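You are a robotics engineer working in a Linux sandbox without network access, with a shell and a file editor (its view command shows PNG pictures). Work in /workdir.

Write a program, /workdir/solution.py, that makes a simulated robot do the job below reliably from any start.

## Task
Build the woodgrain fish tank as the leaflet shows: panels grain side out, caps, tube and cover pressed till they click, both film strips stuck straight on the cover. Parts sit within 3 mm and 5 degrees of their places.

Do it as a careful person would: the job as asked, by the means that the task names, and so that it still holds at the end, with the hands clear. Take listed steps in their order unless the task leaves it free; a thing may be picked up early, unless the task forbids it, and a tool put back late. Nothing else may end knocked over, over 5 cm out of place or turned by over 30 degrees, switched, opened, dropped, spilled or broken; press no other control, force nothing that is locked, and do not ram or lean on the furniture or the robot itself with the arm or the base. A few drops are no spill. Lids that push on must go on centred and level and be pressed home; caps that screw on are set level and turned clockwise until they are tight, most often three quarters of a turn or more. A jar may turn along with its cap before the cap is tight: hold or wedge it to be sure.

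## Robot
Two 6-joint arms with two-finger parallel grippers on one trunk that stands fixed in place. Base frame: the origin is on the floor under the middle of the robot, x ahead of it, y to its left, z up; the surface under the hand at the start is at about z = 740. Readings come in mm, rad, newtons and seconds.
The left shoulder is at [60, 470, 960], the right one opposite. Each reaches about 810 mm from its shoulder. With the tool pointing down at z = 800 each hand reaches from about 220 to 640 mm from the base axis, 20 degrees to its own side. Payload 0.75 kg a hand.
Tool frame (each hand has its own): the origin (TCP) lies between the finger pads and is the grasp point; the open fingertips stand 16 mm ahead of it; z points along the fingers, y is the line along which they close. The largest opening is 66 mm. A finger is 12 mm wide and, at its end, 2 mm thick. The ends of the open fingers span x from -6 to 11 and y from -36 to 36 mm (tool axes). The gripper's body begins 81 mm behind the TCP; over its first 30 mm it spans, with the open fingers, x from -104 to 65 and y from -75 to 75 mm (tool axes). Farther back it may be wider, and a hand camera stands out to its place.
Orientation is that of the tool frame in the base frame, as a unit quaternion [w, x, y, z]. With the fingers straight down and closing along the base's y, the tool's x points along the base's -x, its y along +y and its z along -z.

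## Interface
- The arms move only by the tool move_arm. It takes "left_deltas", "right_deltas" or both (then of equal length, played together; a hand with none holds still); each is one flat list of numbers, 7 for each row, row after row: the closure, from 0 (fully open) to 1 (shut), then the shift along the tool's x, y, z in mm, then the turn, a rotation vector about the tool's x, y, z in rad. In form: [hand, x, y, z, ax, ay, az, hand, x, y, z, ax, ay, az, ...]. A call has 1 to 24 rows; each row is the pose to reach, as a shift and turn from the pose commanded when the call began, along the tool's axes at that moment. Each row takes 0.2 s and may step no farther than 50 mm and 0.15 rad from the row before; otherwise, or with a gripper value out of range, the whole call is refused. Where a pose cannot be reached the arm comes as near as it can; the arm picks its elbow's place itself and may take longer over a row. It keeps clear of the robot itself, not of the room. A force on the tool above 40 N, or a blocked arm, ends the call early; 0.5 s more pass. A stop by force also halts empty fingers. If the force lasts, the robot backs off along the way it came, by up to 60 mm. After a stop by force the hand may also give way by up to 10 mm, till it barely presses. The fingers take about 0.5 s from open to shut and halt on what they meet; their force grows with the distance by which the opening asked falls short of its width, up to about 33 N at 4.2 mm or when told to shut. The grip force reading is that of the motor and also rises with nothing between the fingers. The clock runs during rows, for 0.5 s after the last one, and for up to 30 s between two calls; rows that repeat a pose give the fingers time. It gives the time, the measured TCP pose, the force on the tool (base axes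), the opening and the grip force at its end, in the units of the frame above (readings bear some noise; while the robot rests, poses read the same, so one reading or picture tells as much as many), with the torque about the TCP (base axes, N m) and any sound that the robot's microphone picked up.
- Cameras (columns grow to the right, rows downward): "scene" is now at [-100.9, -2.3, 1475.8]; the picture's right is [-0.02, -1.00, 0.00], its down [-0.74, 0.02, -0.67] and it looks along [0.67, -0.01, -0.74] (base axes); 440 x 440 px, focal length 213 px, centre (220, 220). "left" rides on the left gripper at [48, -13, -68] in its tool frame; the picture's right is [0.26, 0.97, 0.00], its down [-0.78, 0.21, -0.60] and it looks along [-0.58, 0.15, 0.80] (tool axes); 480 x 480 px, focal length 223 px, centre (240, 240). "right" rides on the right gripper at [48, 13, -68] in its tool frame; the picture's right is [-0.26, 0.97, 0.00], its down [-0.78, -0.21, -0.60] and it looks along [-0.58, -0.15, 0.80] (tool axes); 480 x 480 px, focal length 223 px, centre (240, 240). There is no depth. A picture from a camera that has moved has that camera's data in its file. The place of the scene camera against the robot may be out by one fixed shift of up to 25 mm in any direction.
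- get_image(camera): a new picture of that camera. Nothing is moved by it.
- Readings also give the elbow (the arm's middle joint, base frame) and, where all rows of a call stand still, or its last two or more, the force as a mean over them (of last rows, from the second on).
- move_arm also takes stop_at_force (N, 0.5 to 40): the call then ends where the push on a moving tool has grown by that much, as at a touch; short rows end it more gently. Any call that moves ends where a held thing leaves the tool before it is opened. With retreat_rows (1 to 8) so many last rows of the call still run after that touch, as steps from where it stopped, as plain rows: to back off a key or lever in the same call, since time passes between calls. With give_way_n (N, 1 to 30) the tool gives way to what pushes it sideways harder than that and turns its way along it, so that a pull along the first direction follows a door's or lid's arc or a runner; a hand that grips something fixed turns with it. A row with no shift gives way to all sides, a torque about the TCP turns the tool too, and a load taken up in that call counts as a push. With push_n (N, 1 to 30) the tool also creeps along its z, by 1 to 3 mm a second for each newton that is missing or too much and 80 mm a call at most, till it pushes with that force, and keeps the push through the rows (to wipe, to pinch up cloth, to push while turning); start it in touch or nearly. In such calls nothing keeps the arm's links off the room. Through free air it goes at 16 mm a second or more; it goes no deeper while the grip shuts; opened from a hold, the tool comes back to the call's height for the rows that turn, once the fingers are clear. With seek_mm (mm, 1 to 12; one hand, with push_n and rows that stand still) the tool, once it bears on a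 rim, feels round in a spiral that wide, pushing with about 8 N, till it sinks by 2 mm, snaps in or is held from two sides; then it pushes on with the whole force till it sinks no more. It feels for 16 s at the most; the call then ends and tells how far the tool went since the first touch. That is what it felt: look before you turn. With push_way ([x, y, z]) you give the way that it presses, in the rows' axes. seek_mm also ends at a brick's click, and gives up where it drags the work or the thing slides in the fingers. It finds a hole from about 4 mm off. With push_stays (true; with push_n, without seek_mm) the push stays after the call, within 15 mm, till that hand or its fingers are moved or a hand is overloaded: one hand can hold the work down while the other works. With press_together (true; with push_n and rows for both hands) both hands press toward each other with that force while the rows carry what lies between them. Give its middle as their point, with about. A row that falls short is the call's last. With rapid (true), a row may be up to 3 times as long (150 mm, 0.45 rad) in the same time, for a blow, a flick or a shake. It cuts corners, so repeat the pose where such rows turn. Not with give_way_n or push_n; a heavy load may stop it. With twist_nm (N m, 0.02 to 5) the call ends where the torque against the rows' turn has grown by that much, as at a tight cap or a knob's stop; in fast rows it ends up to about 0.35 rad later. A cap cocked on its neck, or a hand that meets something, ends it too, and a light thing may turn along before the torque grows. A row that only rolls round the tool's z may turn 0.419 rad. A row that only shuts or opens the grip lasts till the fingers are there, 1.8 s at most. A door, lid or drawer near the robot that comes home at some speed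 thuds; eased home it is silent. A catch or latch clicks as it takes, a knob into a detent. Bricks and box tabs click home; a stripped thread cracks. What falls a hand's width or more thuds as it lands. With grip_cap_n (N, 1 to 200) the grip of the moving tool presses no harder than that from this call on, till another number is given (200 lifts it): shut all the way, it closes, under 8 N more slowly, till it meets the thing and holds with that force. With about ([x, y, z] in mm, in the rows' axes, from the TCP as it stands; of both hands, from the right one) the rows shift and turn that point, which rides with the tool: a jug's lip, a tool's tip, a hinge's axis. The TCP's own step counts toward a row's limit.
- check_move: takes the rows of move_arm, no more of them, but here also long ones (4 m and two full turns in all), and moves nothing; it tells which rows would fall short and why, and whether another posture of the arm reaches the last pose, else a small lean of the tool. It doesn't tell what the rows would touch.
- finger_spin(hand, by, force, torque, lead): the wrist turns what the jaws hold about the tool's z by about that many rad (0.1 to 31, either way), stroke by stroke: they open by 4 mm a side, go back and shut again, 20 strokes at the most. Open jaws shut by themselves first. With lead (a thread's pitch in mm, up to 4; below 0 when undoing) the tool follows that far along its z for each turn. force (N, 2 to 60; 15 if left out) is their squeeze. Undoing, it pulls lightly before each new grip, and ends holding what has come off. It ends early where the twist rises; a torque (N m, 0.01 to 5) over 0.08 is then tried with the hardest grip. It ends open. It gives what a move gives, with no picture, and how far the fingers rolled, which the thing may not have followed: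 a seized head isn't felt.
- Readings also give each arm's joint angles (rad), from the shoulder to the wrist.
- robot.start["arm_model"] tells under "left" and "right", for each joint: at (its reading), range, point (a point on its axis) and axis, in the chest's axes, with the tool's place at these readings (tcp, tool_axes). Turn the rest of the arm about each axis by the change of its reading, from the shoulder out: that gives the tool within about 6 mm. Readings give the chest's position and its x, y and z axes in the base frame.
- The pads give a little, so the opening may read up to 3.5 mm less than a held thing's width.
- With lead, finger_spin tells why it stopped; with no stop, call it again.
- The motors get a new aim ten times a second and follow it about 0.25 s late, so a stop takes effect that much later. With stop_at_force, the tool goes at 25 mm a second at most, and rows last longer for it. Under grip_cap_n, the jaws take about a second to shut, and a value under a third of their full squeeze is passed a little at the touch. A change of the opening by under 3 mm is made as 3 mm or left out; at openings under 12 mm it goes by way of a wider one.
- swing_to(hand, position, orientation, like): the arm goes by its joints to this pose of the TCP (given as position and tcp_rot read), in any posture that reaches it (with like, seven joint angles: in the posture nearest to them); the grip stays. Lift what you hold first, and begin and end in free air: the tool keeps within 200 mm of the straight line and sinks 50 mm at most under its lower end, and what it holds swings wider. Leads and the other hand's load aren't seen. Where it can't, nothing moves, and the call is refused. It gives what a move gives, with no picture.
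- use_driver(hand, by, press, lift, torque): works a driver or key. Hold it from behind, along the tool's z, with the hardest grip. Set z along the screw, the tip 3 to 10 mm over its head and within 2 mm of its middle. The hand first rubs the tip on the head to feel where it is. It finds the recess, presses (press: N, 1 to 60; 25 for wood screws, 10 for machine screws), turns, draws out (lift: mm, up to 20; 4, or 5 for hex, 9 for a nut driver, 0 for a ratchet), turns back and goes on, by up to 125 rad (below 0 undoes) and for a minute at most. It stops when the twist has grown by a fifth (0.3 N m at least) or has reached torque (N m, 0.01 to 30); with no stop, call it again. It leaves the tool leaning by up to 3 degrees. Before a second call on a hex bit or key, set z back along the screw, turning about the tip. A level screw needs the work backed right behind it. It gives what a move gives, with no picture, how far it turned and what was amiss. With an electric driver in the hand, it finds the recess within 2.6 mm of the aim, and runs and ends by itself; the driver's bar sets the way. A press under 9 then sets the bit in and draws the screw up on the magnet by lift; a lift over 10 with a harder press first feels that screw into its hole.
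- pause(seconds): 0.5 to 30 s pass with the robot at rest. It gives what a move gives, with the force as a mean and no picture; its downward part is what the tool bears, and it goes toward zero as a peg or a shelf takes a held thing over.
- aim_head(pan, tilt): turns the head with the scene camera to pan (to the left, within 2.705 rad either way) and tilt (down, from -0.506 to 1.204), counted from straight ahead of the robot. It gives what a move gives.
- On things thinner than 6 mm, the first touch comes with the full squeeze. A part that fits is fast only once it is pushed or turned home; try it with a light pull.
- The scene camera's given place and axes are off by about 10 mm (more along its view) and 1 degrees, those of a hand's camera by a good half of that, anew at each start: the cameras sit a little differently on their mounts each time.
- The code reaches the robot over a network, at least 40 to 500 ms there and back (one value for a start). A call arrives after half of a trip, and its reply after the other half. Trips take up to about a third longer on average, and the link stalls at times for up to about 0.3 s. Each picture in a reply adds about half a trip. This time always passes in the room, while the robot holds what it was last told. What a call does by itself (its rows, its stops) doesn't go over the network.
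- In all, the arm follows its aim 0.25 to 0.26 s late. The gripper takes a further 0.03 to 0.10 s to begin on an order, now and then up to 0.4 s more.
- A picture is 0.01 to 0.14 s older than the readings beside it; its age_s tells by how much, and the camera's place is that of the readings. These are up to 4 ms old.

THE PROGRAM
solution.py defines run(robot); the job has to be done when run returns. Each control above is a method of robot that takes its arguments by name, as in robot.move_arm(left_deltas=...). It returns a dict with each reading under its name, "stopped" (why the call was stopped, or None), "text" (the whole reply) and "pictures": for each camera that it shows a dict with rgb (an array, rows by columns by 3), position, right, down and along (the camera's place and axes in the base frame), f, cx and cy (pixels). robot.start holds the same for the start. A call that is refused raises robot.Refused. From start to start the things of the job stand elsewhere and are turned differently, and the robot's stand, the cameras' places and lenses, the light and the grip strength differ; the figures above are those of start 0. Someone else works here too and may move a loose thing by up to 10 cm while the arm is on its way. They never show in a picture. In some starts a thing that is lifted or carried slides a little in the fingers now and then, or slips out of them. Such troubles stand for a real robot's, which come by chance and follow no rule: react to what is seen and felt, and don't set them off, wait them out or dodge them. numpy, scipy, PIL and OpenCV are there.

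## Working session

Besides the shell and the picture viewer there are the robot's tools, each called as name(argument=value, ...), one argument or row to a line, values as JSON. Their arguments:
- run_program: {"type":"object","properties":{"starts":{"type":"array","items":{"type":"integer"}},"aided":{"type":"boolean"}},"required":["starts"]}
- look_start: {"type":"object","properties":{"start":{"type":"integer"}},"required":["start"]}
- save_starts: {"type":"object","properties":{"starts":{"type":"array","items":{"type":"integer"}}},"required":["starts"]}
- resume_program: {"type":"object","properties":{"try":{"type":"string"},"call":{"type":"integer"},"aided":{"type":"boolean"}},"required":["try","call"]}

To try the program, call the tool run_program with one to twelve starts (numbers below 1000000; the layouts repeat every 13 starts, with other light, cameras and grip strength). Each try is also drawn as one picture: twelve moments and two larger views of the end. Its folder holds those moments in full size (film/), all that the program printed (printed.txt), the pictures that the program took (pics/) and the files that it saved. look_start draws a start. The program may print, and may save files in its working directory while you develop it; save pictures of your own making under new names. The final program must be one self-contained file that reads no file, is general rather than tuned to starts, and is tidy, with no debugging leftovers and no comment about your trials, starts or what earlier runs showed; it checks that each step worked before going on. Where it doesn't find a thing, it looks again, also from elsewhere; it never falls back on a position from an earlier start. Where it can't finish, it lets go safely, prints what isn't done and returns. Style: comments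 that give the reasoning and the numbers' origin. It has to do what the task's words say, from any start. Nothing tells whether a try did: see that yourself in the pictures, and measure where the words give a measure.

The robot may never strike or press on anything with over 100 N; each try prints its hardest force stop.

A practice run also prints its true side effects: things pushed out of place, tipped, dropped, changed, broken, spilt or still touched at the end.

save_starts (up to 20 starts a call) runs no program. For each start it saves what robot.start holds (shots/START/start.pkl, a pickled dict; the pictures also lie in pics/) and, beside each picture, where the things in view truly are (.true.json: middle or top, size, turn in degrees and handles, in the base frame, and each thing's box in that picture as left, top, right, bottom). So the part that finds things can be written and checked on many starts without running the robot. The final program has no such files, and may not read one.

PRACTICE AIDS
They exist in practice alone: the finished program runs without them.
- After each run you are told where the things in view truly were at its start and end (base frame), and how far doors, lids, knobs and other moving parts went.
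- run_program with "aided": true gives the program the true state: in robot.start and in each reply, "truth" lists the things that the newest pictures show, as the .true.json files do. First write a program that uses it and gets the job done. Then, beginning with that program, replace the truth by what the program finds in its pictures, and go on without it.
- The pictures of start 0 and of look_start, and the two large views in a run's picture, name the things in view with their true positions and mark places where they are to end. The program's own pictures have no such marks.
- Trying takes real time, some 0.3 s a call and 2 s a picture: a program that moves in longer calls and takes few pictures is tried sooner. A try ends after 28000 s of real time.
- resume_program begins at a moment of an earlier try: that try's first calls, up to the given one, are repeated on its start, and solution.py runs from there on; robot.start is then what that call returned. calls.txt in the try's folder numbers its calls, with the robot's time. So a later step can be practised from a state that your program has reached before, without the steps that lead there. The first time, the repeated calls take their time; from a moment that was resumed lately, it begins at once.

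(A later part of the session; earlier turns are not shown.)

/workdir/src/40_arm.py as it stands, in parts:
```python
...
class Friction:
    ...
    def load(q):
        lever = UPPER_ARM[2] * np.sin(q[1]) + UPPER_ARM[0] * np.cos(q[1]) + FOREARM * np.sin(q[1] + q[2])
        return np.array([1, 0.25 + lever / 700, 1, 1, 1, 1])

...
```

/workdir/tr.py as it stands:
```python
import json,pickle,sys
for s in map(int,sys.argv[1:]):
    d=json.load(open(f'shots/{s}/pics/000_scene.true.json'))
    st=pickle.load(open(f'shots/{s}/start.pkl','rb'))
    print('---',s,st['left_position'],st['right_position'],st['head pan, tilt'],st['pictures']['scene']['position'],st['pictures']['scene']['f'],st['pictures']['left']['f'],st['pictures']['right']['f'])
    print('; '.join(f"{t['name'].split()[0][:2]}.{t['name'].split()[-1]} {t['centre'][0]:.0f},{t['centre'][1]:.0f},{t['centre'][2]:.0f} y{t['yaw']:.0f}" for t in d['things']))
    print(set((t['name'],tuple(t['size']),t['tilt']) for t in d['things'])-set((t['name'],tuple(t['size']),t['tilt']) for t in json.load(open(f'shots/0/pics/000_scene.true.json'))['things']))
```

```bash
cd /workdir && cat src/75_film.py; cat src/40_arm.py
```

```text
# ----------------------------------------------------------------------------
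# The film strips. They are limp, so each hand pinches one overhanging end by
# its faces and the two carry a strip between them.
# ----------------------------------------------------------------------------

BEND = 34.0  # degrees: the flattest that a hand can point with its palm clear of the board
BITE = 11.0  # how much of an end the pads take

# The strips' places on the cover: the middles of its flat top and of its slope.
FILM_PLACES = {"top": shift(11, 0, 30.5), "slope": shift(-17, 0, 19) @ turn(1, -np.pi / 4) @ shift(z=0.5)}

# Stages of a hand: its opening, and how far its lower finger is outward and upward of where it holds the end.
ABOVE, BESIDE, UNDER = (22, 22, 30), (22, 22, -17), (22, -0.5, -20)
# Fingers shut on the flat strip would drive it lengthwise, so the lower one first raises the end to their slant.
SHUTTING = ((22, 0, -2), (14, 0, -1), (6, 0, -1), (0, 0, 1))
# The hands come together as they rise, so that the strip peels off from both ends instead of being stretched.
PEELING = ((0, -4, 12), (0, -9, 24), (0, -12, 40), (0, -6, 55))
FACING, AWAY = (0, -1, 30), (6, 25, 17)


def end_pose(side, slant, way_round, opening, out, up):
    """The tool's pose against the strip. It may come at a slant, and with its camera on either side."""
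    end = turn(2, np.pi * (side == "right")) @ shift(0, FOLD + out, up) @ turn(0, BEND * DEG)
    return (end @ shift(0, TAB - BITE / 2, opening / 2) @ turn(2, slant * DEG) @ turn(0, np.pi / 2)
            @ turn(2, way_round * DEG) @ shift(z=BITE / 2 - TIP_CORNERS[0, 2]))


class Ends:
    """Both hands at the ends of one strip."""

    def __init__(self, rig, strip, place):
        self.rig, cover, room = rig, strip.world.cover, Room(standing(strip.world, strip))
        over = cover.pose @ FILM_PLACES["top"]
        self.route = [strip.pose, shift(z=over[2, 3] - strip.pose[2, 3]) @ strip.pose, over]
        stages = [(strip.pose, stage) for stage in (ABOVE, BESIDE, UNDER, SHUTTING[0])]
        stages += [(frame, PEELING[-1]) for frame in self.route]
        stages += [(cover.pose @ place, stage) for stage in (FACING, (AWAY[0], 0, 0), AWAY)]

        def cost(arm, way):
            angles = [arm.solve(frame @ end_pose(arm.side, *way, *stage)) for frame, stage in stages]
            if all(room.admits_arm(arm, q, stage[0]) for q, (_, stage) in zip(angles, stages)):
                return arm.strain(np.array(angles)).max() + abs(way[0]) / 20 + way[1] / 360
            return np.inf

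        self.offset = np.eye(4)  # how far from the planned spots the fingers shut
        self.strip, self.holding, self.laid, self.trim = strip, set(), False, np.zeros(6)
        best = {arm: min((cost(arm, way), way) for way in itertools.product(range(-30, 31, 10), (0, 180))) for arm in rig.arms}
        self.effort, self.ways = max(best.values())[0], {arm: way for arm, (_, way) in best.items()}
        require(np.isfinite(self.effort), "no room for a hand at the film strip's end")

    def pose(self, arm, stage):
        return end_pose(arm.side, *self.ways[arm], *stage)

    def move(self, frames, stages, speed, free=True):
        """Takes the hands, in step, through these stages at these poses of the strip."""
        paths = {}
        for arm in self.rig.arms:
            arm.opening = stages[-1][0]
            paths[arm] = arm.line(*(frame @ self.pose(arm, stage) for frame in frames for stage in stages), steps=8)
            require(np.isfinite(arm.strain(np.array(paths[arm]))).all(), "out of reach")
        require(self.rig.follow(paths, speed, free), "stopped on the way")

    def settle(self, frame, stage):
        """Moves to a stage in free air, and again while the readings show a hand to be over 2 mm off."""
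        for _ in range(3):
            self.move([frame], [stage], 40)
            if all(np.linalg.norm(apply(arm.tool.pose, TIP) - apply(frame @ self.pose(arm, stage), TIP)) < 2 for arm in self.rig.arms):
                break

    def halves(self):
        """Where the strip would be by each hand, if that holds it as planned."""
        return [arm.tool.pose @ inv(self.pose(arm, (0, 0, 0))) for arm in self.rig.arms]

    def between(self):
        """The pose of the strip when it is taut between the hands."""
        halves = self.halves()
        left, right = apply(halves[0], FOLD * EY), apply(halves[1], -FOLD * EY)
        along = unit(left - right)
        across = unit(np.cross(along, sum(halves)[:3, 2]))
        pose = shift(*(left + right) / 2)
        pose[:3, :3] = np.column_stack([across, along, np.cross(across, along)])
        return pose

    def lower(self, frame, heights):
        """Brings the strip down taut, as slack would stick as a hump. Each hand aims 1.8 mm farther out
        than it is, for a pull of about 2 N. That also bends the arms aside, which each step trims out."""
        for height in heights:
            left, right = self.halves()
            out = (left - right)[:3, 3] @ frame[:3, 1] / 2 + 1.8
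            require(out < 4.5, "the film strip has slipped out")  # held at both ends, it stops the hands sooner
            self.move([frame @ twist(self.trim)], [(0, out, height)], 20, free=False)
            if height > 0:
                self.trim -= 0.6 * untwist(inv(frame @ shift(z=height)) @ self.between())


def touches(strip, arm, room):
    """Poses in which the shut fingertips touch the arm's half of the strip, every 22 mm."""
    spots = apply(strip.pose, np.outer(np.arange(0.5, 4) * TAB * SIDE[arm.side], EY) + 0.5 * EZ)

    def poses_with(attitude):
        corners = apply(attitude, np.vstack([TIP_CORNERS + side * EY for side in (-2, 2)]))
        depths = -corners @ strip.pose[:3, 2]
        return np.array([shift(*spot - corners[depths > depths.max() - 1].mean(0)) @ attitude for spot in spots])

    def strain(poses):
        return arm.strain(arm.solve(shift(z=25) @ poses)).max()

    # Straight down, the hands don't reach so high; they lean toward their shoulders.
    axis = unit(np.cross(EZ, shoulder(arm.side) - spots[0]))
    attitudes = [twist([0, 0, 0, *lean * DEG * axis]) @ pose for lean in (25, 40) for pose in turned(turn(1, np.pi), 0, 360, 45)]
    for poses in sorted(map(poses_with, attitudes), key=strain):
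        if all(room.admits_arm(arm, q, 0) for z in (25, 3) for q in arm.solve(shift(z=z) @ poses)):
            return poses
    raise Trouble("no way to press the film strip down")


class Finisher(Builder):
    ends = None  # the hands' hold on the strip in work

    def peel(self, strip, ends):
        arms = self.rig.arms
        self.rig.grip({arm: ABOVE[0] for arm in arms})
        for arm in arms:
            self.travel(arm, arm.solve(strip.pose @ ends.pose(arm, ABOVE)))
        for stage in (BESIDE, UNDER):
            for arm in arms:
                self.look(arm.camera)
            require(strip.found, "the film strip has been moved")
            ends.settle(strip.pose, stage)
        strip.found, ends.holding = False, set(arms)
        for stage in SHUTTING:
            ends.move([strip.pose], [stage], 25)
        ends.offset = flattened(inv(strip.pose) @ ends.between())
        for stage in PEELING:
            ends.move([strip.pose], [stage], 25, free=False)
        for other in self.bench.strips:
            other.doubt([0 if other.seated else 3] * 2 + [0] * 4)
        # A tug tells whether both hands have it, while it can still be put back.
        ends.move([strip.pose], [(0, -1, 55)], 25, free=False)
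        ends.lower(strip.pose, [55] * 4)
        ends.move([strip.pose], PEELING[-1:], 25, free=False)
        ends.trim[:] = 0

    def see_strip(self, strip, pose, bend, sigmas):
        """Fits the strip from about that pose in both hands' cameras. Gives the share of its edges that they show."""
        cover = self.bench.cover
        strip.pieces, strip.found, strip.seated = strip_shape(bend), True, True
        strip.put(cover, inv(cover.pose) @ pose, sigmas)
        return tally(self.look(arm.camera).supports[strip] for arm in self.rig.arms)[0]

    def lay(self, strip, ends, place):
        """Till it is pressed, a strip comes off again; so one that lies askew is laid anew."""
        bench, rig, aim = self.bench, self.rig, place @ ends.offset
        cover, steepness = bench.cover, place[2, 0]
        ends.move(ends.route[1:], PEELING[-1:], 90)
        for last in (False, False, False, True):
            ends.move([cover.pose @ aim], [FACING], 50)
            ends.lower(cover.pose @ aim, (14, 10))
            self.see_strip(strip, ends.between(), BEND, [3, 0, 2, 0.5, 3, 1.5])
            # Held at a slant, it keeps about half of its sag to the side, and lands a millimetre lower still.
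            sag = np.clip((inv(place) @ strip.local)[0, 3], -4, 4)
            ends.lower(cover.pose @ aim @ shift(steepness * (1.5 - 0.75 * sag)), (7, 4.5, 2.5, -1))
            # Only against the black cover does it show well: the table has its colour.
            share = self.see_strip(strip, cover.pose @ place, BEND, [3, 0, 0.3, 0.1, 0.3, 1.5])
            miss = flattened(inv(place) @ strip.local)
            if last or (share > 0.5 and abs(miss[0, 3]) < min(2.4, 3.5 - FOLD * abs(yaw_of(miss)))):
                break
            ends.move([cover.pose @ aim], PEELING[:2], 20, free=False)
            strip.found = False
            for part in (bench.plinth, bench.tank, bench.hood):
                part.unsettle(2)  # the glue drags them along
            for arm in rig.arms:
                self.look(arm.camera)
            if share > 0.5:
                aim = aim @ twist(-untwist(miss) / 2)  # about half of a miss is chance
        require(share > 0.3, "the film strip has slipped out")
        rig.command({arm: [arm.pushing(arm.tool.pose, np.zeros(3))] * 2 for arm in rig.arms})
        strip.pieces, ends.laid = strip_shape(0), True

    def release(self, ends, arm):
        """Opens a little and draws the lower finger out from under the strip's end."""
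        self.rig.grip({arm: AWAY[0]})
        away = arm.tool.pose @ inv(ends.pose(arm, (0, 0, 0))) @ ends.pose(arm, AWAY)
        self.rig.follow({arm: arm.line(away)}, 20, free=False)
        ends.holding.remove(arm)

    def take_back(self, ends):
        """Carries the strip back to where it lay. How it lies there, a search has to tell."""
        strip, board, home = ends.strip, self.bench.board, ends.route[0]
        strip.pieces, strip.found, strip.seated = strip_shape(DROOP), False, False
        strip.put(board, inv(board.pose) @ home, np.zeros(6))
        reached = np.argmin([np.linalg.norm((frame @ shift(z=PEELING[-1][2]) - ends.between())[:3, 3]) for frame in ends.route])
        with contextlib.suppress(Trouble):
            ends.move(ends.route[reached::-1], PEELING[-1:], 60, free=False)
            ends.move([home], PEELING[-2::-1] + SHUTTING[-1:], 25, free=False)

    def recover(self):
        """Hands that are left pinching a strip first let go of it, or they would tear it away."""
        ends = self.ends
        if ends and ends.holding:
            if not ends.laid:
                self.take_back(ends)
            for arm in list(ends.holding):
                self.release(ends, arm)
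        super().recover()

    def dab(self, strip, arm):
        """Presses the arm's half of the strip down with the shut fingertips, from the middle outward.

        On the slope the push leans only half as far as the face does, so that the tank doesn't tip."""
        way, poses = -unit(strip.pose[:3, 2] + EZ), touches(strip, arm, self.room(arm))
        self.rig.grip({arm: 0.0})
        self.travel(arm, arm.solve(shift(z=25) @ poses[0]))
        for last, pose in zip([poses[0], *poses], poses):
            self.rig.follow({arm: arm.line(shift(*-7 * way) @ last, shift(*-7 * way) @ pose, pose)}, 35, free=False)
            self.rig.command({arm: [arm.pushing(pose, force * way) for force in (4, 8, 8, 8)]})
        self.withdraw(arm, [-25 * way])

    def lay_film(self, place):
        """Takes the next step toward a strip laid at that place on the cover. Tells whether it is."""
        bench = self.bench
        self.take_stock(bench.plinth, *bench.strips)
        for arm in self.rig.arms:
            self.make_way_for(arm)
        strip = next((strip for strip in bench.strips if strip.found and not strip.seated), None)
        require(strip and bench.cover.found, "a part isn't in sight")
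        try:
            self.ends = Ends(self.rig, strip, place)
        except Trouble:
            self.place_plinth(lambda: Ends(self.rig, strip, place).effort)
            return False
        self.peel(strip, self.ends)
        self.lay(strip, self.ends, place)
        return True

    def press_film(self, place):
        """The glue clings to a finger that is drawn out, and would drag the strip along. So one hand
        holds on while the other lets go and presses its half down."""
        ends, strip, arms = self.ends, self.ends.strip, self.rig.arms
        for arm in arms:
            if arm in ends.holding:
                self.release(ends, arm)
            if not ends.holding:
                self.make_way_for(arm)
            self.dab(strip, arm)
        self.rig.grip({arm: OPEN for arm in arms})
        self.bench.plinth.unsettle(1)
        share = self.see_strip(strip, self.bench.cover.pose @ place, 0, [2, 2, 0.2, 0.1, 0.3, 1])
        require(share > 0.4, "the film strip doesn't lie flat")
        return True
# ----------------------------------------------------------------------------
# Moving the arms. Paths are lists of true joint angles; the errors of the
# readings and the joints' friction are added on the way to the command.
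# ----------------------------------------------------------------------------

class Trouble(Exception):
    """A step went wrong in a way that a new look and a new plan may mend."""


def require(condition, complaint):
    if not condition:
        raise Trouble(complaint)


class Friction:
    """A joint stops short of its command by a bias (its load) plus half its dead band,
    signed by the way it came. A filter per joint learns both as the arm moves."""

    # Command less reading, in rad, for a stretched arm; the shoulder's shrinks with its load.
    TYPICAL = np.array([[0, 2.5], [-25, 21], [-5, 4], [0, 2], [-2.5, 2], [0, 2]]) * 1e-3
    SCATTER = 0.0025

    def __init__(self):
        self.state = self.TYPICAL.copy()
        self.drift = np.array([np.diag([0.002, 0.08 * half]) ** 2 for half in self.TYPICAL[:, 1]])
        self.cov = 9 * self.drift

    @staticmethod
    def load(q):
        lever = UPPER_ARM[2] * np.sin(q[1]) + UPPER_ARM[0] * np.cos(q[1]) + FOREARM * np.sin(q[1] + q[2])
        return np.array([1, 0.25 + lever / 700, 1, 1, 1, 1])

    def lag(self, q, way=0):
        return (self.state[:, 0] + way * self.state[:, 1]) * self.load(q)

    def learn(self, q, lag, way, travel):
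        self.cov += self.drift * min(travel + 0.03, 1.0)
        for j in np.flatnonzero(way):
            h = np.array([1, way[j]]) * self.load(q)[j]
            gain = self.cov[j] @ h / (h @ self.cov[j] @ h + self.SCATTER ** 2)
            self.state[j] += gain * (lag[j] - h @ self.state[j])
            self.cov[j] -= np.outer(gain, h @ self.cov[j])


OPEN, ROW_TIME = 66.0, 0.2
# The joints' ranges less a margin, cut short where the elbow or the wrist would come straight.
LIMITS = np.array([[-1.0, 2.0], [-1.0, 1.2], [0.45, 2.7], [-2.9, 2.9], [0.25, 2.12], [-2.97, 2.97]])
STIFFNESS = np.array([100, 350, 350, 60, 115, 30])  # N m / rad: read torque against command less reading
PARK = np.array([-0.35, -0.3, 1.9, 0, 1.54, 0])  # high up at the side, out of the scene camera's way


@functools.lru_cache(None)
def hand_points(side, opening):
    """Points all over a hand, and the room that each needs: none at the fingertips, 6 mm at the palm."""
    # Behind its pad a finger looks set back, but it bumps into things as if it were flat.
    fingers = [skin(finger_shape(sign)[:2], 4) * [1, depth, 1] + [0, sign * opening / 2, 0] for sign in (1, -1) for depth in (0, 1)]
    roots = [skin(finger_shape(sign)[2:], 10) + [0, sign * opening / 2, 0] for sign in (1, -1)]
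    points = np.vstack([*fingers, *roots, skin(palm_shape(side), 13)])
    points = points[np.unique(points // 2, axis=0, return_index=True)[1]]
    return points, np.minimum(0.08 * (16 - points[:, 2]), 6)


class Arm:
    def __init__(self, world, side):
        self.side, self.tool, self.friction = side, Tool(world, side), Friction()
        # The mount as the task gives it: 15 degrees round the tool, leaning in by 36.7 degrees.
        mount = turn(2, -15 * DEG * SIDE[side]) @ shift(49.2, 0, -68) @ turn(1, -36.7 * DEG) @ turn(2, 90 * DEG)
        self.camera = Node(world, side, self.tool, mount)
        self.camera.doubt([4, 4, 5, 0.5, 0.5, 0.5])
        self.fingers = [Fixture(world, "finger", self.tool, pieces=finger_shape(sign)) for sign in (1, -1)]
        self.limbs = [*self.fingers, Fixture(world, "palm", self.tool, pieces=palm_shape(side)),
                      Fixture(world, "forearm", self.tool, pieces=forearm_shape())]
        self.aim, self.opening, self.width, self.force = None, OPEN, OPEN, np.zeros(3)
        self.held = self.grasp = None
        self.adrift = True  # the commanded pose, from which rows count, isn't known exactly

    def limb_frames(self, angles, opening):
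        forearm = shift(z=-HAND) @ turn(2, SIDE[self.side] * angles[5]) @ turn(1, -angles[4])
        return [shift(y=opening / 2), shift(y=-opening / 2), np.eye(4), forearm]

    def stand(self, joints, width):
        self.tool.moved_to(joints)
        self.width = width
        for limb, frame in zip(self.limbs, self.limb_frames(joints, width)):
            limb.local = frame

    def read(self, reply):
        self.stand(read_joints(self.side, reply), reply[self.side + "_width"])
        self.force = np.array(reply[self.side + "_force"])

    def feels(self, grasp):
        """Whether the shut fingers stand at the grasp's width; the pads give by up to 3.5 mm."""
        return max(grasp.width - 4.5, 0.3) < self.width < grasp.width + 2.5

    def pieces(self, angles, opening):
        pose = self.pose_at(angles)
        return [(piece, pose @ frame) for limb, frame in zip(self.limbs, self.limb_frames(angles, opening))
                for piece in limb.pieces]

    def cloud(self, angles, opening):
        """The hand and forearm as points with margins, in the tool's frame."""
        points, margins = hand_points(self.side, round(opening))
        bone = apply(self.limb_frames(angles, opening)[3], np.outer(np.linspace(0, -FOREARM, 8), EZ))
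        return np.vstack([points, bone]), np.r_[margins, np.full(len(bone), 50)]

    def strain(self, angles):
        """Grows as a joint nears its limit, and is infinite beyond."""
        readings = angles - self.tool.local[:6]
        room = np.minimum(readings - LIMITS[:, 0], LIMITS[:, 1] - readings)
        return np.where((room > 0).all(-1), 2 * np.exp(-room / 0.12).sum(-1), np.inf)

    def solve(self, pose):
        return inverse(self.side, inv(self.tool.origin) @ pose)

    def pose_at(self, angles):
        return self.tool.origin @ forward(self.side, angles)

    def line(self, *goals, steps=0):
        """The path of straight moves through these poses, each in so many steps or as many as it needs."""
        poses = []
        for start, goal in zip((self.tool.pose, *goals), goals):
            way = untwist(inv(start) @ goal)
            count = steps or int(max(np.linalg.norm(way[:3]) / 8, np.linalg.norm(way[3:]) / 0.08)) + 1
            poses += [start @ twist(way * (i + 1) / count) for i in range(count)]
        return list(self.solve(np.array(poses)))

    def reading_for(self, angles):
        return angles - self.tool.basis(angles - self.tool.local[:6]) @ self.tool.local

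    def pushing(self, pose, force):
        """The command that bends the joints' springs so far that the hand, held at the pose, exerts the force."""
        q = self.reading_for(self.solve(pose))
        torques = force @ jacobian(self.side, q, apply(forward(self.side, q), TIP))[:3] / 1000
        return q + self.friction.lag(q, np.clip(torques / 0.2, -1, 1)) + torques / STIFFNESS

    def rows(self, commands):
        origin = inv(forward(self.side, self.aim))
        return [float(value) for q in commands
                for value in (1 - self.opening / OPEN, *untwist(origin @ forward(self.side, q)))]


def strides(side, path):
    """The length of each step of a path. A radian of the hand's turn, or of any joint's,
    counts as 340 mm, as the limits for a row (50 mm, 0.15 rad) have it."""
    poses = [forward(side, q) for q in path]
    steps = np.array([untwist(inv(a) @ b) for a, b in zip(poses, poses[1:])])
    turns = np.maximum(np.linalg.norm(steps[:, 3:], axis=1), np.abs(np.diff(path, axis=0)).max(1))
    return np.maximum(np.linalg.norm(steps[:, :3], axis=1), 340 * turns) + 1e-6


def resample(path, places, ticks):
    return np.stack([np.interp(ticks, places, column) for column in path.T], 1)


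class Rig:
    """The robot's two arms."""

    def __init__(self, robot, world):
        self.robot, self.clicks = robot, 0
        self.arms = self.left, self.right = [Arm(world, side) for side in SIDE]
        self.take(robot.start)

    def other(self, arm):
        return self.right if arm is self.left else self.left

    def take(self, reply):
        for arm in self.arms:
            arm.read(reply)
        self.clicks += bool(re.search("heard:.*(snap|click)", reply["text"]))
        return reply

    def swing(self, arm, angles):
        """The one move to an absolute pose; after it the commanded pose is known."""
        pose = forward(arm.side, angles)
        self.take(self.robot.swing_to(hand=arm.side, position=pose[:3, 3].tolist(),
                                      orientation=np.roll(Rotation.from_matrix(pose[:3, :3]).as_quat(), 1).tolist(),
                                      like=np.insert(angles, 2, 0).tolist()))
        arm.aim, arm.adrift = angles, False

    def command(self, tracks, **options):
        """Plays equally long lists of commanded joint angles, with rows put in where a step
        is too long for one. Tells whether they ran to their end."""
        tracks = {arm: np.array([arm.aim, *track]) for arm, track in tracks.items()}
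        splits = np.max([strides(arm.side, track) for arm, track in tracks.items()], 0) // 47 + 1
        ticks = np.concatenate([i + np.arange(1, n + 1) / n for i, n in enumerate(splits)])
        for first in range(0, len(ticks), 24):
            batch = {arm: resample(track, np.arange(len(track)), ticks[first:first + 24]) for arm, track in tracks.items()}
            rows = {arm.side + "_deltas": arm.rows(track) for arm, track in batch.items()}
            reply = self.take(self.robot.move_arm(**rows, **options))
            cut_short = reply["stopped"] or "out of reach" in reply["text"]
            for arm, track in batch.items():
                arm.aim, arm.adrift = (arm.tool.joints, True) if cut_short else (track[-1], arm.adrift)
            if cut_short:
                return False
        return True

    def follow(self, paths, speed=210.0, free=True, **options):
        """Moves arms along their paths, point by point together (mm/s). `free` says that they touch nothing.

        The last command is held for two rows while the joints catch up, and then put in the
        middle of the dead band, where they stay put instead of creeping on."""
        paths = {arm: np.array([arm.tool.angles, *path]) for arm, path in paths.items()}
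        places = np.r_[0, np.cumsum(np.max([strides(arm.side, path) for arm, path in paths.items()], 0))]
        count = int(places[-1] / (ROW_TIME * speed)) + 1
        tracks, wanted = {}, {}
        for arm, path in paths.items():
            angles = resample(path, places, np.linspace(0, places[-1], count + 1))
            wanted[arm] = np.array([arm.reading_for(q) for q in angles])
            ways = np.clip(np.diff(wanted[arm], axis=0) * count / 0.001, -1, 1)
            track = [q + arm.friction.lag(q, way) for q, way in zip(wanted[arm][1:], ways)]
            tracks[arm] = track + [track[-1]] * 2 + [wanted[arm][-1] + arm.friction.lag(wanted[arm][-1])]
        done = self.command(tracks, **options)
        if done and free:
            for arm, q in wanted.items():
                way = np.sign(q[-1] - q[-2]) * (np.abs(q[-1] - q[-2]) * count > Friction.SCATTER)
                arm.friction.learn(q[-1], tracks[arm][-2] - arm.tool.joints, way, np.abs(q[-1] - q[0]).max())
        return done

    def grip(self, openings, **options):
        if any(arm.opening != opening for arm, opening in openings.items()):
            for arm, opening in openings.items():
                arm.opening = opening
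            self.command({arm: [arm.aim] * 4 for arm in openings}, **options)
```

```bash
cd /workdir && cat dev/d.sh dev/tr.py dev/ov.py | head -90; grep -n "cover" src/45_bench.py; sed -n 1,165p src/45_bench.py
```

```text
#!/bin/bash
# d.sh run [first call] [last call]: the debug log, shortened
awk -v a=${2:-0} -v b=${3:-99999} '/^\[/{n=substr($1,2)+0} n>=a && n<=b' /workdir/runs/$1/dbg.txt | grep -v '^ \|checkpoint\|^$' | sed 's/finger\* [0-9./]* \?//g; s/  */ /g' | cut -c1-190
# tr.py run name [a b]: changes of the true poses of things with that name
import sys,pickle,numpy as np
D=pickle.load(open(f'/workdir/runs/{sys.argv[1]}/log.pkl','rb')); seen=[]
a,b=(map(int,sys.argv[3:5]) if len(sys.argv)>3 else (0,9999))
for i,e in enumerate(D['log'],1):
    if e['name']!='get_image' or i>b: continue
    for t in e['rep'].get('truth') or []:
        if sys.argv[2] in t['name']:
            v=np.r_[t['centre'],t['tilt']/2]
            if not any(np.abs(v-s).max()<2.5 for s in seen):
                seen.append(v)
                if i>=a: print(i,t['name'][-12:],*map(int,t['centre']),'yaw',int(t['yaw']),'tilt',t['tilt'])
# ov.py run cols size call[:name[:half]][-] ...   pictures with the fitted edges ('-' at the end: without)
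exec(open('/workdir/dev/replay.py').read())
def setstate(b,snap):
    N=[n for n in b.nodes if len(snap)==len(b.nodes) or n is not b.platform]
    for n,(par,loc,q,found) in zip(N,snap):
        n.parent=None if par is None else N[par]; n.local=loc; n.found=found
        if q is not None: n.joints=q; n.weights=n.basis(q)
if __name__=="__main__":
  os.system("rm -f /workdir/v/a.png")
  D=load(sys.argv[1]); b,rig,head=make(D['start']); ims=[]; size=int(sys.argv[3])
  for a in sys.argv[4:]:
    plain=a.endswith('-'); i,*z=a.rstrip('-').split(':'); e=D['log'][int(i)-1]; (k,p),=e['rep']['pictures'].items()
    v=View(p,head if k=='scene' else getattr(rig,k).camera); setstate(b,e['after'] if 'after' in e else next(l['after'] for l in D['log'][int(i)::-1] if 'after' in l))
    B=[f for a_ in rig.arms for f in a_.fingers]+b.bodies(); crop=None; w=v.size
    if z:
        w=2*int(z[-1])
        if len(z)==3: u=[int(z[0]),int(z[1])]
        else:
            X=getattr(rig,z[0]).tool.pose[:3,3] if z[0] in SIDE else [apply(q.pose,q.middle) for q in b.parts if (q.hand if z[0]=='held' else z[0] in q.name)][0]
            u=v.pixels(apply(inv(v.camera.pose),X)); u=u if k=='scene' else v.size-1-u
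        crop=(*u,w)
    ims.append(overlay(b,v,p['rgb'],[] if plain else B,size/w,crop,flip=k!='scene',text=f'{i} {k[0]}')[:size,:size])
  sheet(ims,int(sys.argv[2]))
126:        self.cover = Part(self, "cover", cover_shape(), ANY_WAY,
132:        self.parts = [self.leaflet, self.plinth, self.hood, self.cover, self.tank,
# ----------------------------------------------------------------------------
# The kit: how each part can lie and be gripped, and where it belongs.
# ----------------------------------------------------------------------------

# The tool's pose on the part, the width gripped, the opening to come with, and a penalty.
Grasp = collections.namedtuple("Grasp", "pose width opening penalty")

TILTS = np.arange(-60, 61, 7.5) * DEG
# The corners of a fingertip (pad and blade) and the spot of the pad that does the holding.
TIP_CORNERS, TIP = np.array([[-6, 0, 16], [6, 0, 16], [11, 0, 13.5]]), np.array([0, 0, 9.0])


def pinches(point, closing, width, play, penalty=0.0, down=-EZ):
    """Grasps at every tilt about the closing line and with the hand either way round.
    The pads lie over the point, and the fingertips reach just as far down as it."""
    grasps = []
    for sign, tilt in itertools.product((1, -1), TILTS):
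        pose = np.eye(4)
        pose[:3, :3] = np.column_stack([np.cross(sign * closing, down), sign * closing, down])
        pose = pose @ turn(1, tilt)
        reach = ((TIP_CORNERS - TIP) @ pose[:3, :3].T @ down).max()
        pose[:3, 3] = point - reach * down - pose[:3, :3] @ TIP
        grasps.append(Grasp(pose, width, min(width + 2 * play, OPEN), penalty + 0.6 * tilt ** 2))
    return grasps


def turned(rest, first, last, step=5):
    return [turn(2, yaw * DEG) @ rest for yaw in range(first, last, step)]


ANY_WAY, EITHER_END = turned(np.eye(4), 0, 360), turned(np.eye(4), -90, 90)


class Part(Node):
    """A loose thing. `rests` are the poses in which it can lie on a flat top; lifted by `rise`,
    it is clear of its holder or seat, and an empty hand is clear of it. `presses` are the ways
    to bear on its top. One that doesn't stand would fall over or roll if it were set down."""

    def __init__(self, world, name, pieces, rests, grasps=(), presses=(), rise=45.0, stands=True):
        super().__init__(world, name, world.board, pieces=pieces)
        self.rests, self.grasps, self.presses, self.rise, self.stands = rests, grasps, presses, rise, stands
        corners = np.vstack([piece.points for piece in pieces])
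        self.middle, self.radius = (corners.min(0) + corners.max(0)) / 2, np.linalg.norm(np.ptp(corners, axis=0)) / 2
        self.small, self.skin = self.radius < 50, skin(pieces, max(self.radius / 25, 3))
        self.found = self.sought = self.inspected = self.seated = False
        self.balked = 0  # how often it wouldn't go home since it was last gripped

    @property
    def group(self):
        """The part and all that is built on it."""
        return [part for part in self.world.parts if part.rides_on(self)]

    def mark(self, found):
        for part in self.group:
            part.found, part.sought = found, False

    def tire_of(self, used):
        """Makes a grasp and its likes dearer, so that a second try doesn't fail as the first did."""
        self.grasps, self.presses = (
            [g._replace(penalty=g.penalty + (np.abs((g.pose - used.pose) * [60, 60, 60, 1]).max() < 10)) for g in grasps]
            for grasps in (self.grasps, self.presses))

    def unsettle(self, mm):
        """It may have slid by about so much: between the pads, or on what it stands on."""
        if self.hand:
            self.doubt(mm * np.array([1, 0.1, 1, 0.2, 2, 0.2]), inv(self.local) @ shift(*TIP))
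        else:
            self.doubt(mm * np.array([1, 1, 0.1, 0.05, 0.05, 0.5]), inv(self.pose) @ shift(*self.pose[:3, 3]))


def make_panel(world, length):
    # By its faces anywhere along the top; one that lies flat, across its edges.
    places = np.arange(-90, 91, 15.0)
    places = places[np.abs(places) < length / 2 - 10]
    grasps = [g for y in places for g in pinches([0, y, 19], EX, 4, 6, (y / 60) ** 2)]
    grasps += [g for y in places[::2] for s in (-1, 1) for g in pinches([1.5 * s, y, 20], EZ, 40, 8, 3, s * EX)]
    rests = [rest for s in (-1, 1) for rest in turned(shift(z=2) @ turn(1, s * np.pi / 2) @ shift(z=-20), -90, 90)]
    name = "long panel" if length > 150 else "short panel"
    return Part(world, name, panel_shape(length), rests, grasps, rise=62, stands=False)


def make_cap(world):
    ways = [turn(2, a)[:3, 0] for a in np.arange(0, 180, 15) * DEG]
    grasps = [g for closing in ways for g in pinches([0, 0, 2], closing, 15, 5)]
    # Where room is short, it is taken higher up and with less play.
    grasps += [g for closing in ways for g in pinches([0, 0, 5], closing, 15, 3, 1.5)]
    # One that lies on its side, with its x down, is taken by its sides or else from end to end.
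    for down, closing in (turn(2, roll * DEG)[:3, :2].T for roll in (0, -20, 20)):
        grasps += pinches(2.5 * down + 7 * EZ, closing, 15, 3, 0.5 + abs(down[1]), down)
    grasps += pinches([5, 0, 9.6], EZ, 19, 5, 2, EX)
    rests = [np.eye(4), *turned(shift(-9, 0, 7.6) @ turn(1, np.pi / 2), 0, 360, 45)]
    # Fingertips 9 mm apart straddle the dome 6 mm from its centre. Their ends have to be level, or they slip off.
    presses = [Grasp(shift(z=12) @ pose @ shift(z=-6 - TIP_CORNERS[0, 2]), 0, 9, (lean / 20) ** 2)
               for lean in range(-24, 25, 8) for pose in turned(turn(0, np.pi + lean * DEG), 0, 360, 20)]
    return Part(world, "cap", cap_shape(), rests, grasps, presses)


SIGHTS = 14  # the filter keeps track of where so many past pictures were taken from


class Bench(World):
    """The green board and all that stands on or round it."""

    def __init__(self):
        super().__init__()
        self.board = Node(self, "board", pieces=board_shape())
        self.viewpoints = itertools.cycle([Node(self, "viewpoint") for _ in range(SIGHTS)])
        self.platform = Fixture(self, "platform", pieces=platform_shape())
        self.table = Fixture(self, "table", self.board, pieces=table_shape())
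        self.rack = Fixture(self, "rack", self.board, shift(-68, 280), rack_shape())
        self.block = Fixture(self, "block", self.board, shift(-107.5, 0), block_shape())
        self.rest = Fixture(self, "rest", self.board, shift(-110, -300), rest_shape())

        self.plinth = Part(self, "plinth", plinth_shape(), EITHER_END, [
            g for x, y in POSTS for closing in (EX, EY)
            for g in pinches([x, y, 24] - 3 * np.sign([x, y, 0]) * closing, closing, 18, 8)])
        self.panels = [make_panel(self, length) for length in (121, 121, 201, 201)]
        self.caps = [make_cap(self) for _ in POSTS]
        self.tank = Part(self, "tank", tank_shape(), EITHER_END,
                         [g for x in span(58.5) for g in pinches([x, 0, 92], EX, 3, 9)], rise=75)
        self.hood = Part(self, "hood", hood_shape(), ANY_WAY,
                         pinches([HANDLE, 0, 11], EX, 12, 7) + pinches([HANDLE, 0, 11], EY, 44, 8, 1.0))
        self.tube = Part(self, "tube", tube_shape(), turned(shift(z=8), -90, 90),
                         [g for y in range(-30, 31, 15) for g in pinches([0, y, -6.5], EX, 15, 6, (y / 30) ** 2)],
                         pinches([0, 0, 6.5], EX, 0, 4.5), stands=False)
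        self.cover = Part(self, "cover", cover_shape(), ANY_WAY,
                          [g for y in range(-45, 46, 15) for g in pinches([0, y, 1.5], EX, 56, 5, (y / 30) ** 2)],
                          [g for pose in turned(np.eye(4), 0, 180, 45) for g in pinches([4, 0, 30], pose[:3, 0], 0, 4.5)])
        self.strips = [Part(self, "film strip", strip_shape(DROOP), turned(shift(z=24.5), -90, 90)) for _ in range(2)]
        self.leaflet = Part(self, "leaflet", leaflet_shape(), turned(np.eye(4), -40, 41))
        # Of things of one colour the larger comes first, as the smaller would fit into its outline.
        self.parts = [self.leaflet, self.plinth, self.hood, self.cover, self.tank,
                      *self.panels[::-1], *self.strips, self.tube, *self.caps]

        # What lies in a holder is first expected there; the panels lean 5 degrees in their slots.
        homes = [(panel, self.rack, shift(x, 0, 8) @ turn(1, -5 * DEG), [1, 2, 0.3, 0.1, 2, 0.3])
                 for panel, x in zip(self.panels, RACK_SLOTS)]
        homes += [(strip, self.block, shift(x, 0, 24.5), [1, 1, 0.5, 0.1, 0.1, 0.5])
                  for strip, x in zip(self.strips, span(27.5))]
        homes += [(self.tube, self.rest, shift(z=19), [1, 2, 0.5, 0.1, 0, 0.3])]
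        for part, holder, local, sigmas in homes:
            part.put(holder, local, sigmas)
            part.found = True

    def bodies(self):
        return [self.board] + [part for part in self.parts if part.found]

    def floor(self, x, y):
        """The height of the broad top or post, if any, on which a small thing would come to lie."""
        height, plinth_tops = ground(x, y), [(self.plinth, which) for which in (0, 1, 7, 13, 19)]
        for body, which in ((self.rack, 0), (self.block, 0), *plinth_tops, (self.hood, 1)):
            if body.found:
                slab, frame = body.pieces[which], inv(self.board.pose) @ body.pose
                low, high = slab.points.min(0), slab.points.max(0)
                places = apply(inv(frame), np.stack([x, y, height], -1))
                over = ((places > low) & (places < high))[..., :2].all(-1)
                height = np.where(over, height + high[2] - places[..., 2], height)
        return height


def ground(x, y):
    """The height of the board, or of the table beside it."""
    return np.where((np.abs(x) < BOARD[0]) & (np.abs(y) < BOARD[1]), 0.0, TABLE)
```

```bash
cd /workdir && bash dev/d.sh 033_start57 618 640 2>&1 | cut -c1-260 | head -70
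```

```text
[620] look l 0.92/643 
[620] SEATED [-0. -0. -0. -0. 0. 0.1]
[620] ===== 13 advance cover clock None
[620] plan_route cover right 0.6 at [ 0. -5. 18.] dir [ 0. 0.6 -0.8] to [478. 30. 881.] 
[620] pick cover right
[624] look r 1.00/620
[628] clasp True width 55.0 off [-0.7 0. -0.2 0. -0. 0. ] 
[630] look r 0.99/495 cover* 0.99/215
[630] plan_route cover right 0.5 at [ 0. -5. 18.] dir [-0. 0.6 -0.8] to [478. 31. 881.] 
[630] insert right
[631] >> stopped in row 24 (right hand): the held thing left the tool; the commanded pose is now the measured one | heard: thud, thud, thud, thud
[631] TROUBLE stopped on the way
[634] search
[635] look s 0.96/176
[637] look l 0.95/548 cap 0.62/8
[639] look l 0.93/596 plinth 0.70/66 cap 0.56/16
```

```bash
cd /workdir && cat > /tmp/a.py <<'E'
import sys,pickle,numpy as np
run=sys.argv[1]; a,b=map(int,sys.argv[2:4])
D=pickle.load(open(f'/workdir/runs/{run}/log.pkl','rb'))
for i,e in enumerate(D['log'],1):
    if a<=i<=b:
        r=e['rep']
        print(i,e['name'],{k:(len(v)//7 if 'deltas' in k else v) for k,v in e.get('kw',e.get('args',{})).items()} if isinstance(e.get('kw',e.get('args',{})),dict) else '', r.get('clock'), 'R',r.get('right_position'),r.get('right_width'),r.get('right_gripper_force'),r.get('right_force'), r.get('stopped'))
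        for t in r.get('truth') or []:
            if 'cover' in t['name']: print('     ',t['name'],t['centre'],t['yaw'],t['tilt'])
E
python3 /tmp/a.py 033_start57 624 636; python3 /tmp/a.py 033_start61 436 448; tail -25 runs/033_start57/printed.txt | cut -c1-300
```

```text
624 get_image {'camera': 'right'} None R None None None None None
      light cover [417.0, -200.0, 764.0] -90.0 0
625 move_arm {'right_deltas': 7} 1363.9 R [412.6, -202.5, 767.2] 65.9 0.0 [-0.2, 0.3, -0.5] None
      light cover [417.0, -200.0, 764.0] -90.0 0
626 move_arm {'right_deltas': 4} 1365.5 R [412.5, -201.3, 767.3] 65.9 0.0 [3.2, 0.8, -0.4] None
      light cover [417.0, -200.0, 764.0] -90.0 0
627 move_arm {'right_deltas': 4} 1367.1 R [410.5, -201.2, 766.7] 65.9 0.0 [2.0, 0.8, -2.0] None
      light cover [417.0, -200.0, 764.0] -90.0 0
628 move_arm {'right_deltas': 4} 1369.1 R [410.8, -201.3, 766.8] 55.0 30.6 [0.2, 0.6, 0.2] None
      light cover [417.0, -200.0, 764.0] -90.0 0
629 move_arm {'right_deltas': 7} 1371.3 R [410.9, -202.3, 812.0] 55.0 31.0 [2.3, 0.4, -0.9] None
      light cover [417.0, -200.0, 810.0] -90.0 0
630 get_image {'camera': 'right'} None R None None None None None
      light cover [417.0, -200.0, 810.0] -90.0 0
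631 move_arm {'right_deltas': 24} 1378.6 R [260.4, -173.5, 1092.7] 0.0 22.7 [0.4, -1.0, -0.7] stopped in row 24 (right hand): the held thing left the tool; the commanded pose is now the measured one
      light cover [134.0, -304.0, 17.0] -114.0 146
632 move_arm {'right_deltas': 4} 1380.6 R [260.1, -173.6, 1092.8] 65.5 0.1 [-1.2, -0.9, -1.3] None
      light cover [123.0, -299.0, 15.0] -114.0 180
633 move_arm {'right_deltas': 21} 1385.7 R [323.6, -450.4, 1059.0] 65.5 0.1 [0.9, -0.2, 1.3] None
      light cover [123.0, -299.0, 15.0] -114.0 180
634 swing_to {'hand': 'right', 'position': [323.66924772357106, -451.64077759622194, 1061.3266210032684], 'orientation': [0.005124310078487422, -0.030627810133752088, 0.999321090326722, -0.019825163828879618], 'like': [0.09994595461561616, -0.3181990561461121, 0.0, 1.8978675413936839, -0.040272687366503024, 1.5544546869089941, 0.03917567360938692]} 1386.7 R [323.7, -451.5, 1059.2] 65.5 0.1 [0.5, -0.4, 1.8] None
      light cover [123.0, -299.0, 15.0] -114.0 180
635 get_image {'camera': 'scene'} None R None None None None None
      light cover [123.0, -299.0, 15.0] -114.0 180
636 move_arm {'left_deltas': 18} 1391.7 R [323.3, -451.4, 1058.4] 65.5 0.1 [0.0, 0.0, 1.2] None
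      light cover [123.0, -299.0, 15.0] -114.0 180
436 move_arm {'right_deltas': 4} 915.6 R [417.4, -277.8, 815.8] 66.1 0.1 [0.8, 0.3, -0.7] None
      light cover [415.0, -256.0, 764.0] -90.0 0
437 get_image {'camera': 'right'} None R None None None None None
      light cover [415.0, -256.0, 764.0] -90.0 0
438 move_arm {'right_deltas': 7} 918.4 R [415.1, -277.1, 771.5] 66.1 0.0 [-0.4, 0.0, -0.8] None
      light cover [415.0, -256.0, 764.0] -90.0 0
439 move_arm {'right_deltas': 4} 919.9 R [414.3, -276.5, 769.5] 66.1 0.0 [-1.7, -0.3, 0.3] None
      light cover [415.0, -256.0, 764.0] -90.0 0
440 move_arm {'right_deltas': 4} 921.7 R [415.7, -276.1, 770.0] 54.9 33.0 [-1.2, 0.5, -0.6] None
      light cover [416.0, -256.0, 764.0] -90.0 0
441 move_arm {'right_deltas': 7} 923.9 R [413.5, -276.6, 814.3] 54.9 33.0 [0.0, 0.1, 0.0] None
      light cover [414.0, -256.0, 809.0] -90.0 1
442 get_image {'camera': 'right'} None R None None None None None
      light cover [415.0, -256.0, 809.0] -90.0 1
443 move_arm {'right_deltas': 23} 926.9 R [453.6, -250.9, 922.4] 0.0 23.2 [0.2, 1.1, 0.1] stopped in row 5 (right hand): the held thing left the tool; the commanded pose is now the measured one
      light cover [443.0, -258.0, 764.0] -95.0 0
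444 move_arm {'right_deltas': 4} 928.9 R [453.5, -250.8, 922.4] 66.1 0.1 [0.2, 0.2, -0.3] None
      light cover [443.0, -258.0, 764.0] -95.0 0
445 move_arm {'right_deltas': 19} 933.4 R [321.7, -444.7, 1062.6] 66.1 0.2 [-0.5, -0.2, -2.1] None
      light cover [443.0, -258.0, 764.0] -95.0 0
446 swing_to {'hand': 'right', 'position': [323.57346751852145, -444.90817116411074, 1063.5183479965694], 'orientation': [0.008086782410076484, -0.05492678313922766, 0.9984558503891843, -0.0018887212179392184], 'like': [0.09828822829088767, -0.3219381540328519, 0.0, 1.8933623188604645, -0.004474987374679662, 1.5541736140642102, -0.011585845299019713]} 934.4 R [322.2, -444.8, 1061.4] 66.1 0.1 [-2.0, -0.2, -1.1] None
      light cover [443.0, -258.0, 764.0] -95.0 0
447 get_image {'camera': 'scene'} None R None None None None None
      light cover [443.0, -258.0, 764.0] -95.0 0
448 move_arm {'left_deltas': 18} 939.3 R [322.4, -444.8, 1061.5] 66.1 0.0 [-0.3, -0.5, -1.1] None
      light cover [443.0, -258.0, 764.0] -95.0 0
Gave up: a part isn't in sight. Not done: the cover, laying the film strip on the top, pressing the film strip on the top, laying the film strip on the slope, pressing the film strip on the slope.
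calls 808 pics 252 real 1758 in calls 1434
```

```bash
cd /workdir && grep -l "left the tool" runs/0*/dbg.txt | wc -l; grep -H "left the tool" runs/02[0-9]*/dbg.txt runs/03*/dbg.txt | sed 's/the commanded pose is now the measured one//; s/the held thing left the tool;//' | cut -c1-150; cat dev/replay.py | head -40; ls dev exp
```

```text
13
runs/027_start45/dbg.txt:[474]   >> stopped in row 6 (left hand):   | 
runs/027_start51/dbg.txt:[330]   >> stopped in row 3 (right hand):   | 
runs/027_start7/dbg.txt:[401]   >> stopped in row 7 (right hand):   | 
runs/029_start55/dbg.txt:[405]   >> stopped in row 6 (left hand):   | heard: thud
runs/029_start55/dbg.txt:[546]   >> stopped in row 17 (right hand):   | 
runs/030_start53/dbg.txt:[383]   >> stopped in row 12 (left hand):   | heard: snap
runs/032_start55/dbg.txt:[406]   >> stopped in row 3 (right hand):   | 
runs/032_start55/dbg.txt:[430]   >> stopped in row 8 (right hand):   | 
runs/032_start57/dbg.txt:[303]   >> stopped in row 2 (right hand):   | 
runs/032_start65/dbg.txt:[469]   >> stopped in row 6 (right hand):   | 
runs/033_start57/dbg.txt:[631]   >> stopped in row 24 (right hand):   | heard: thud, thud, thud, thud
runs/033_start58/dbg.txt:[256]   >> stopped in row 1 (right hand):   | 
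runs/033_start61/dbg.txt:[443]   >> stopped in row 5 (right hand):   | 
exec(open('/workdir/dev/lib.py').read())
class Stub: pass
def make(start):
    b=Bench(); r=Stub(); r.start=start; rig=Rig(r,b); head=Node(b,'scene',None,campose(start['pictures']['scene'])); head.doubt([15,15,20,1,1,1]); return b,rig,head
def truepose(t):
    n=t['name'].split()[-1]; z=t['centre'][2] if n in('tube','strip') else t['foot_top_z'][0]
    P=shift(*t['centre'][:2],z)@turn(2,(t['yaw']+90)*DEG)
    if n=='hood' and t['tilt']: P=shift(*t['centre'])@turn(2,(t['yaw']+90)*DEG)@shift(z=-15.5)
    return P
def alltruth(D):
    T={}
    for tr in [D['start']['truth']]+[l['rep'].get('truth') or [] for l in D['log']]:
        for t in tr: T[(t['name'],round(t['centre'][0]/8),round(t['centre'][1]/8)) if 'cap' in t['name'] else t['name']]=t
    return list(T.values())
def pictures(D,rig,head):
    for i,l in enumerate(D['log']):
        if 'left_position' in l['rep']: rig.take(l['rep'])
        if l['name']=='get_image':
            (k,p),=l['rep']['pictures'].items(); arm=None if k=='scene' else getattr(rig,k)
            yield i+1,arm,View(p,arm.camera if arm else head),p
def s6(T): return untwist(T)*[1,1,1,1/DEG,1/DEG,1/DEG]
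np.set_printoptions(precision=1, suppress=True, linewidth=200)
dev:
an.py
ba10.pkl
ba2.pkl
ba3.pkl
base0.py
base1.py
bundle.py
c.py
cal.py
cal10.pkl
cal2.pkl
cal3.pkl
case.txt
ck.py
d.sh
dry.py
ed.py
faces.py
fake.py
fingers.py
fm.sh
fw.py
hh.py
hid.py
hs.py
inh.py
lag.py
layouts.py
lib.py
lm.py
log.py
ls.py
mk.sh
mont.py
near.py
ortho.py
ov.py
parts_D.py
ph.py
pics.py
pm.py
pr.py
rect.py
rel.py
replay.py
resume.txt
rp.py
rs.sh
rv.py
setd.py
sf.py
st.py
sw.py
t_dry.py
t_find.py
tr.py
truths.pkl
views.pkl
views.py
w.py
zm.py

exp:
e1.py
e2.py
e3.py
e4.py
e5.py
e6.py
full.py
nopress.py
wig.py
```

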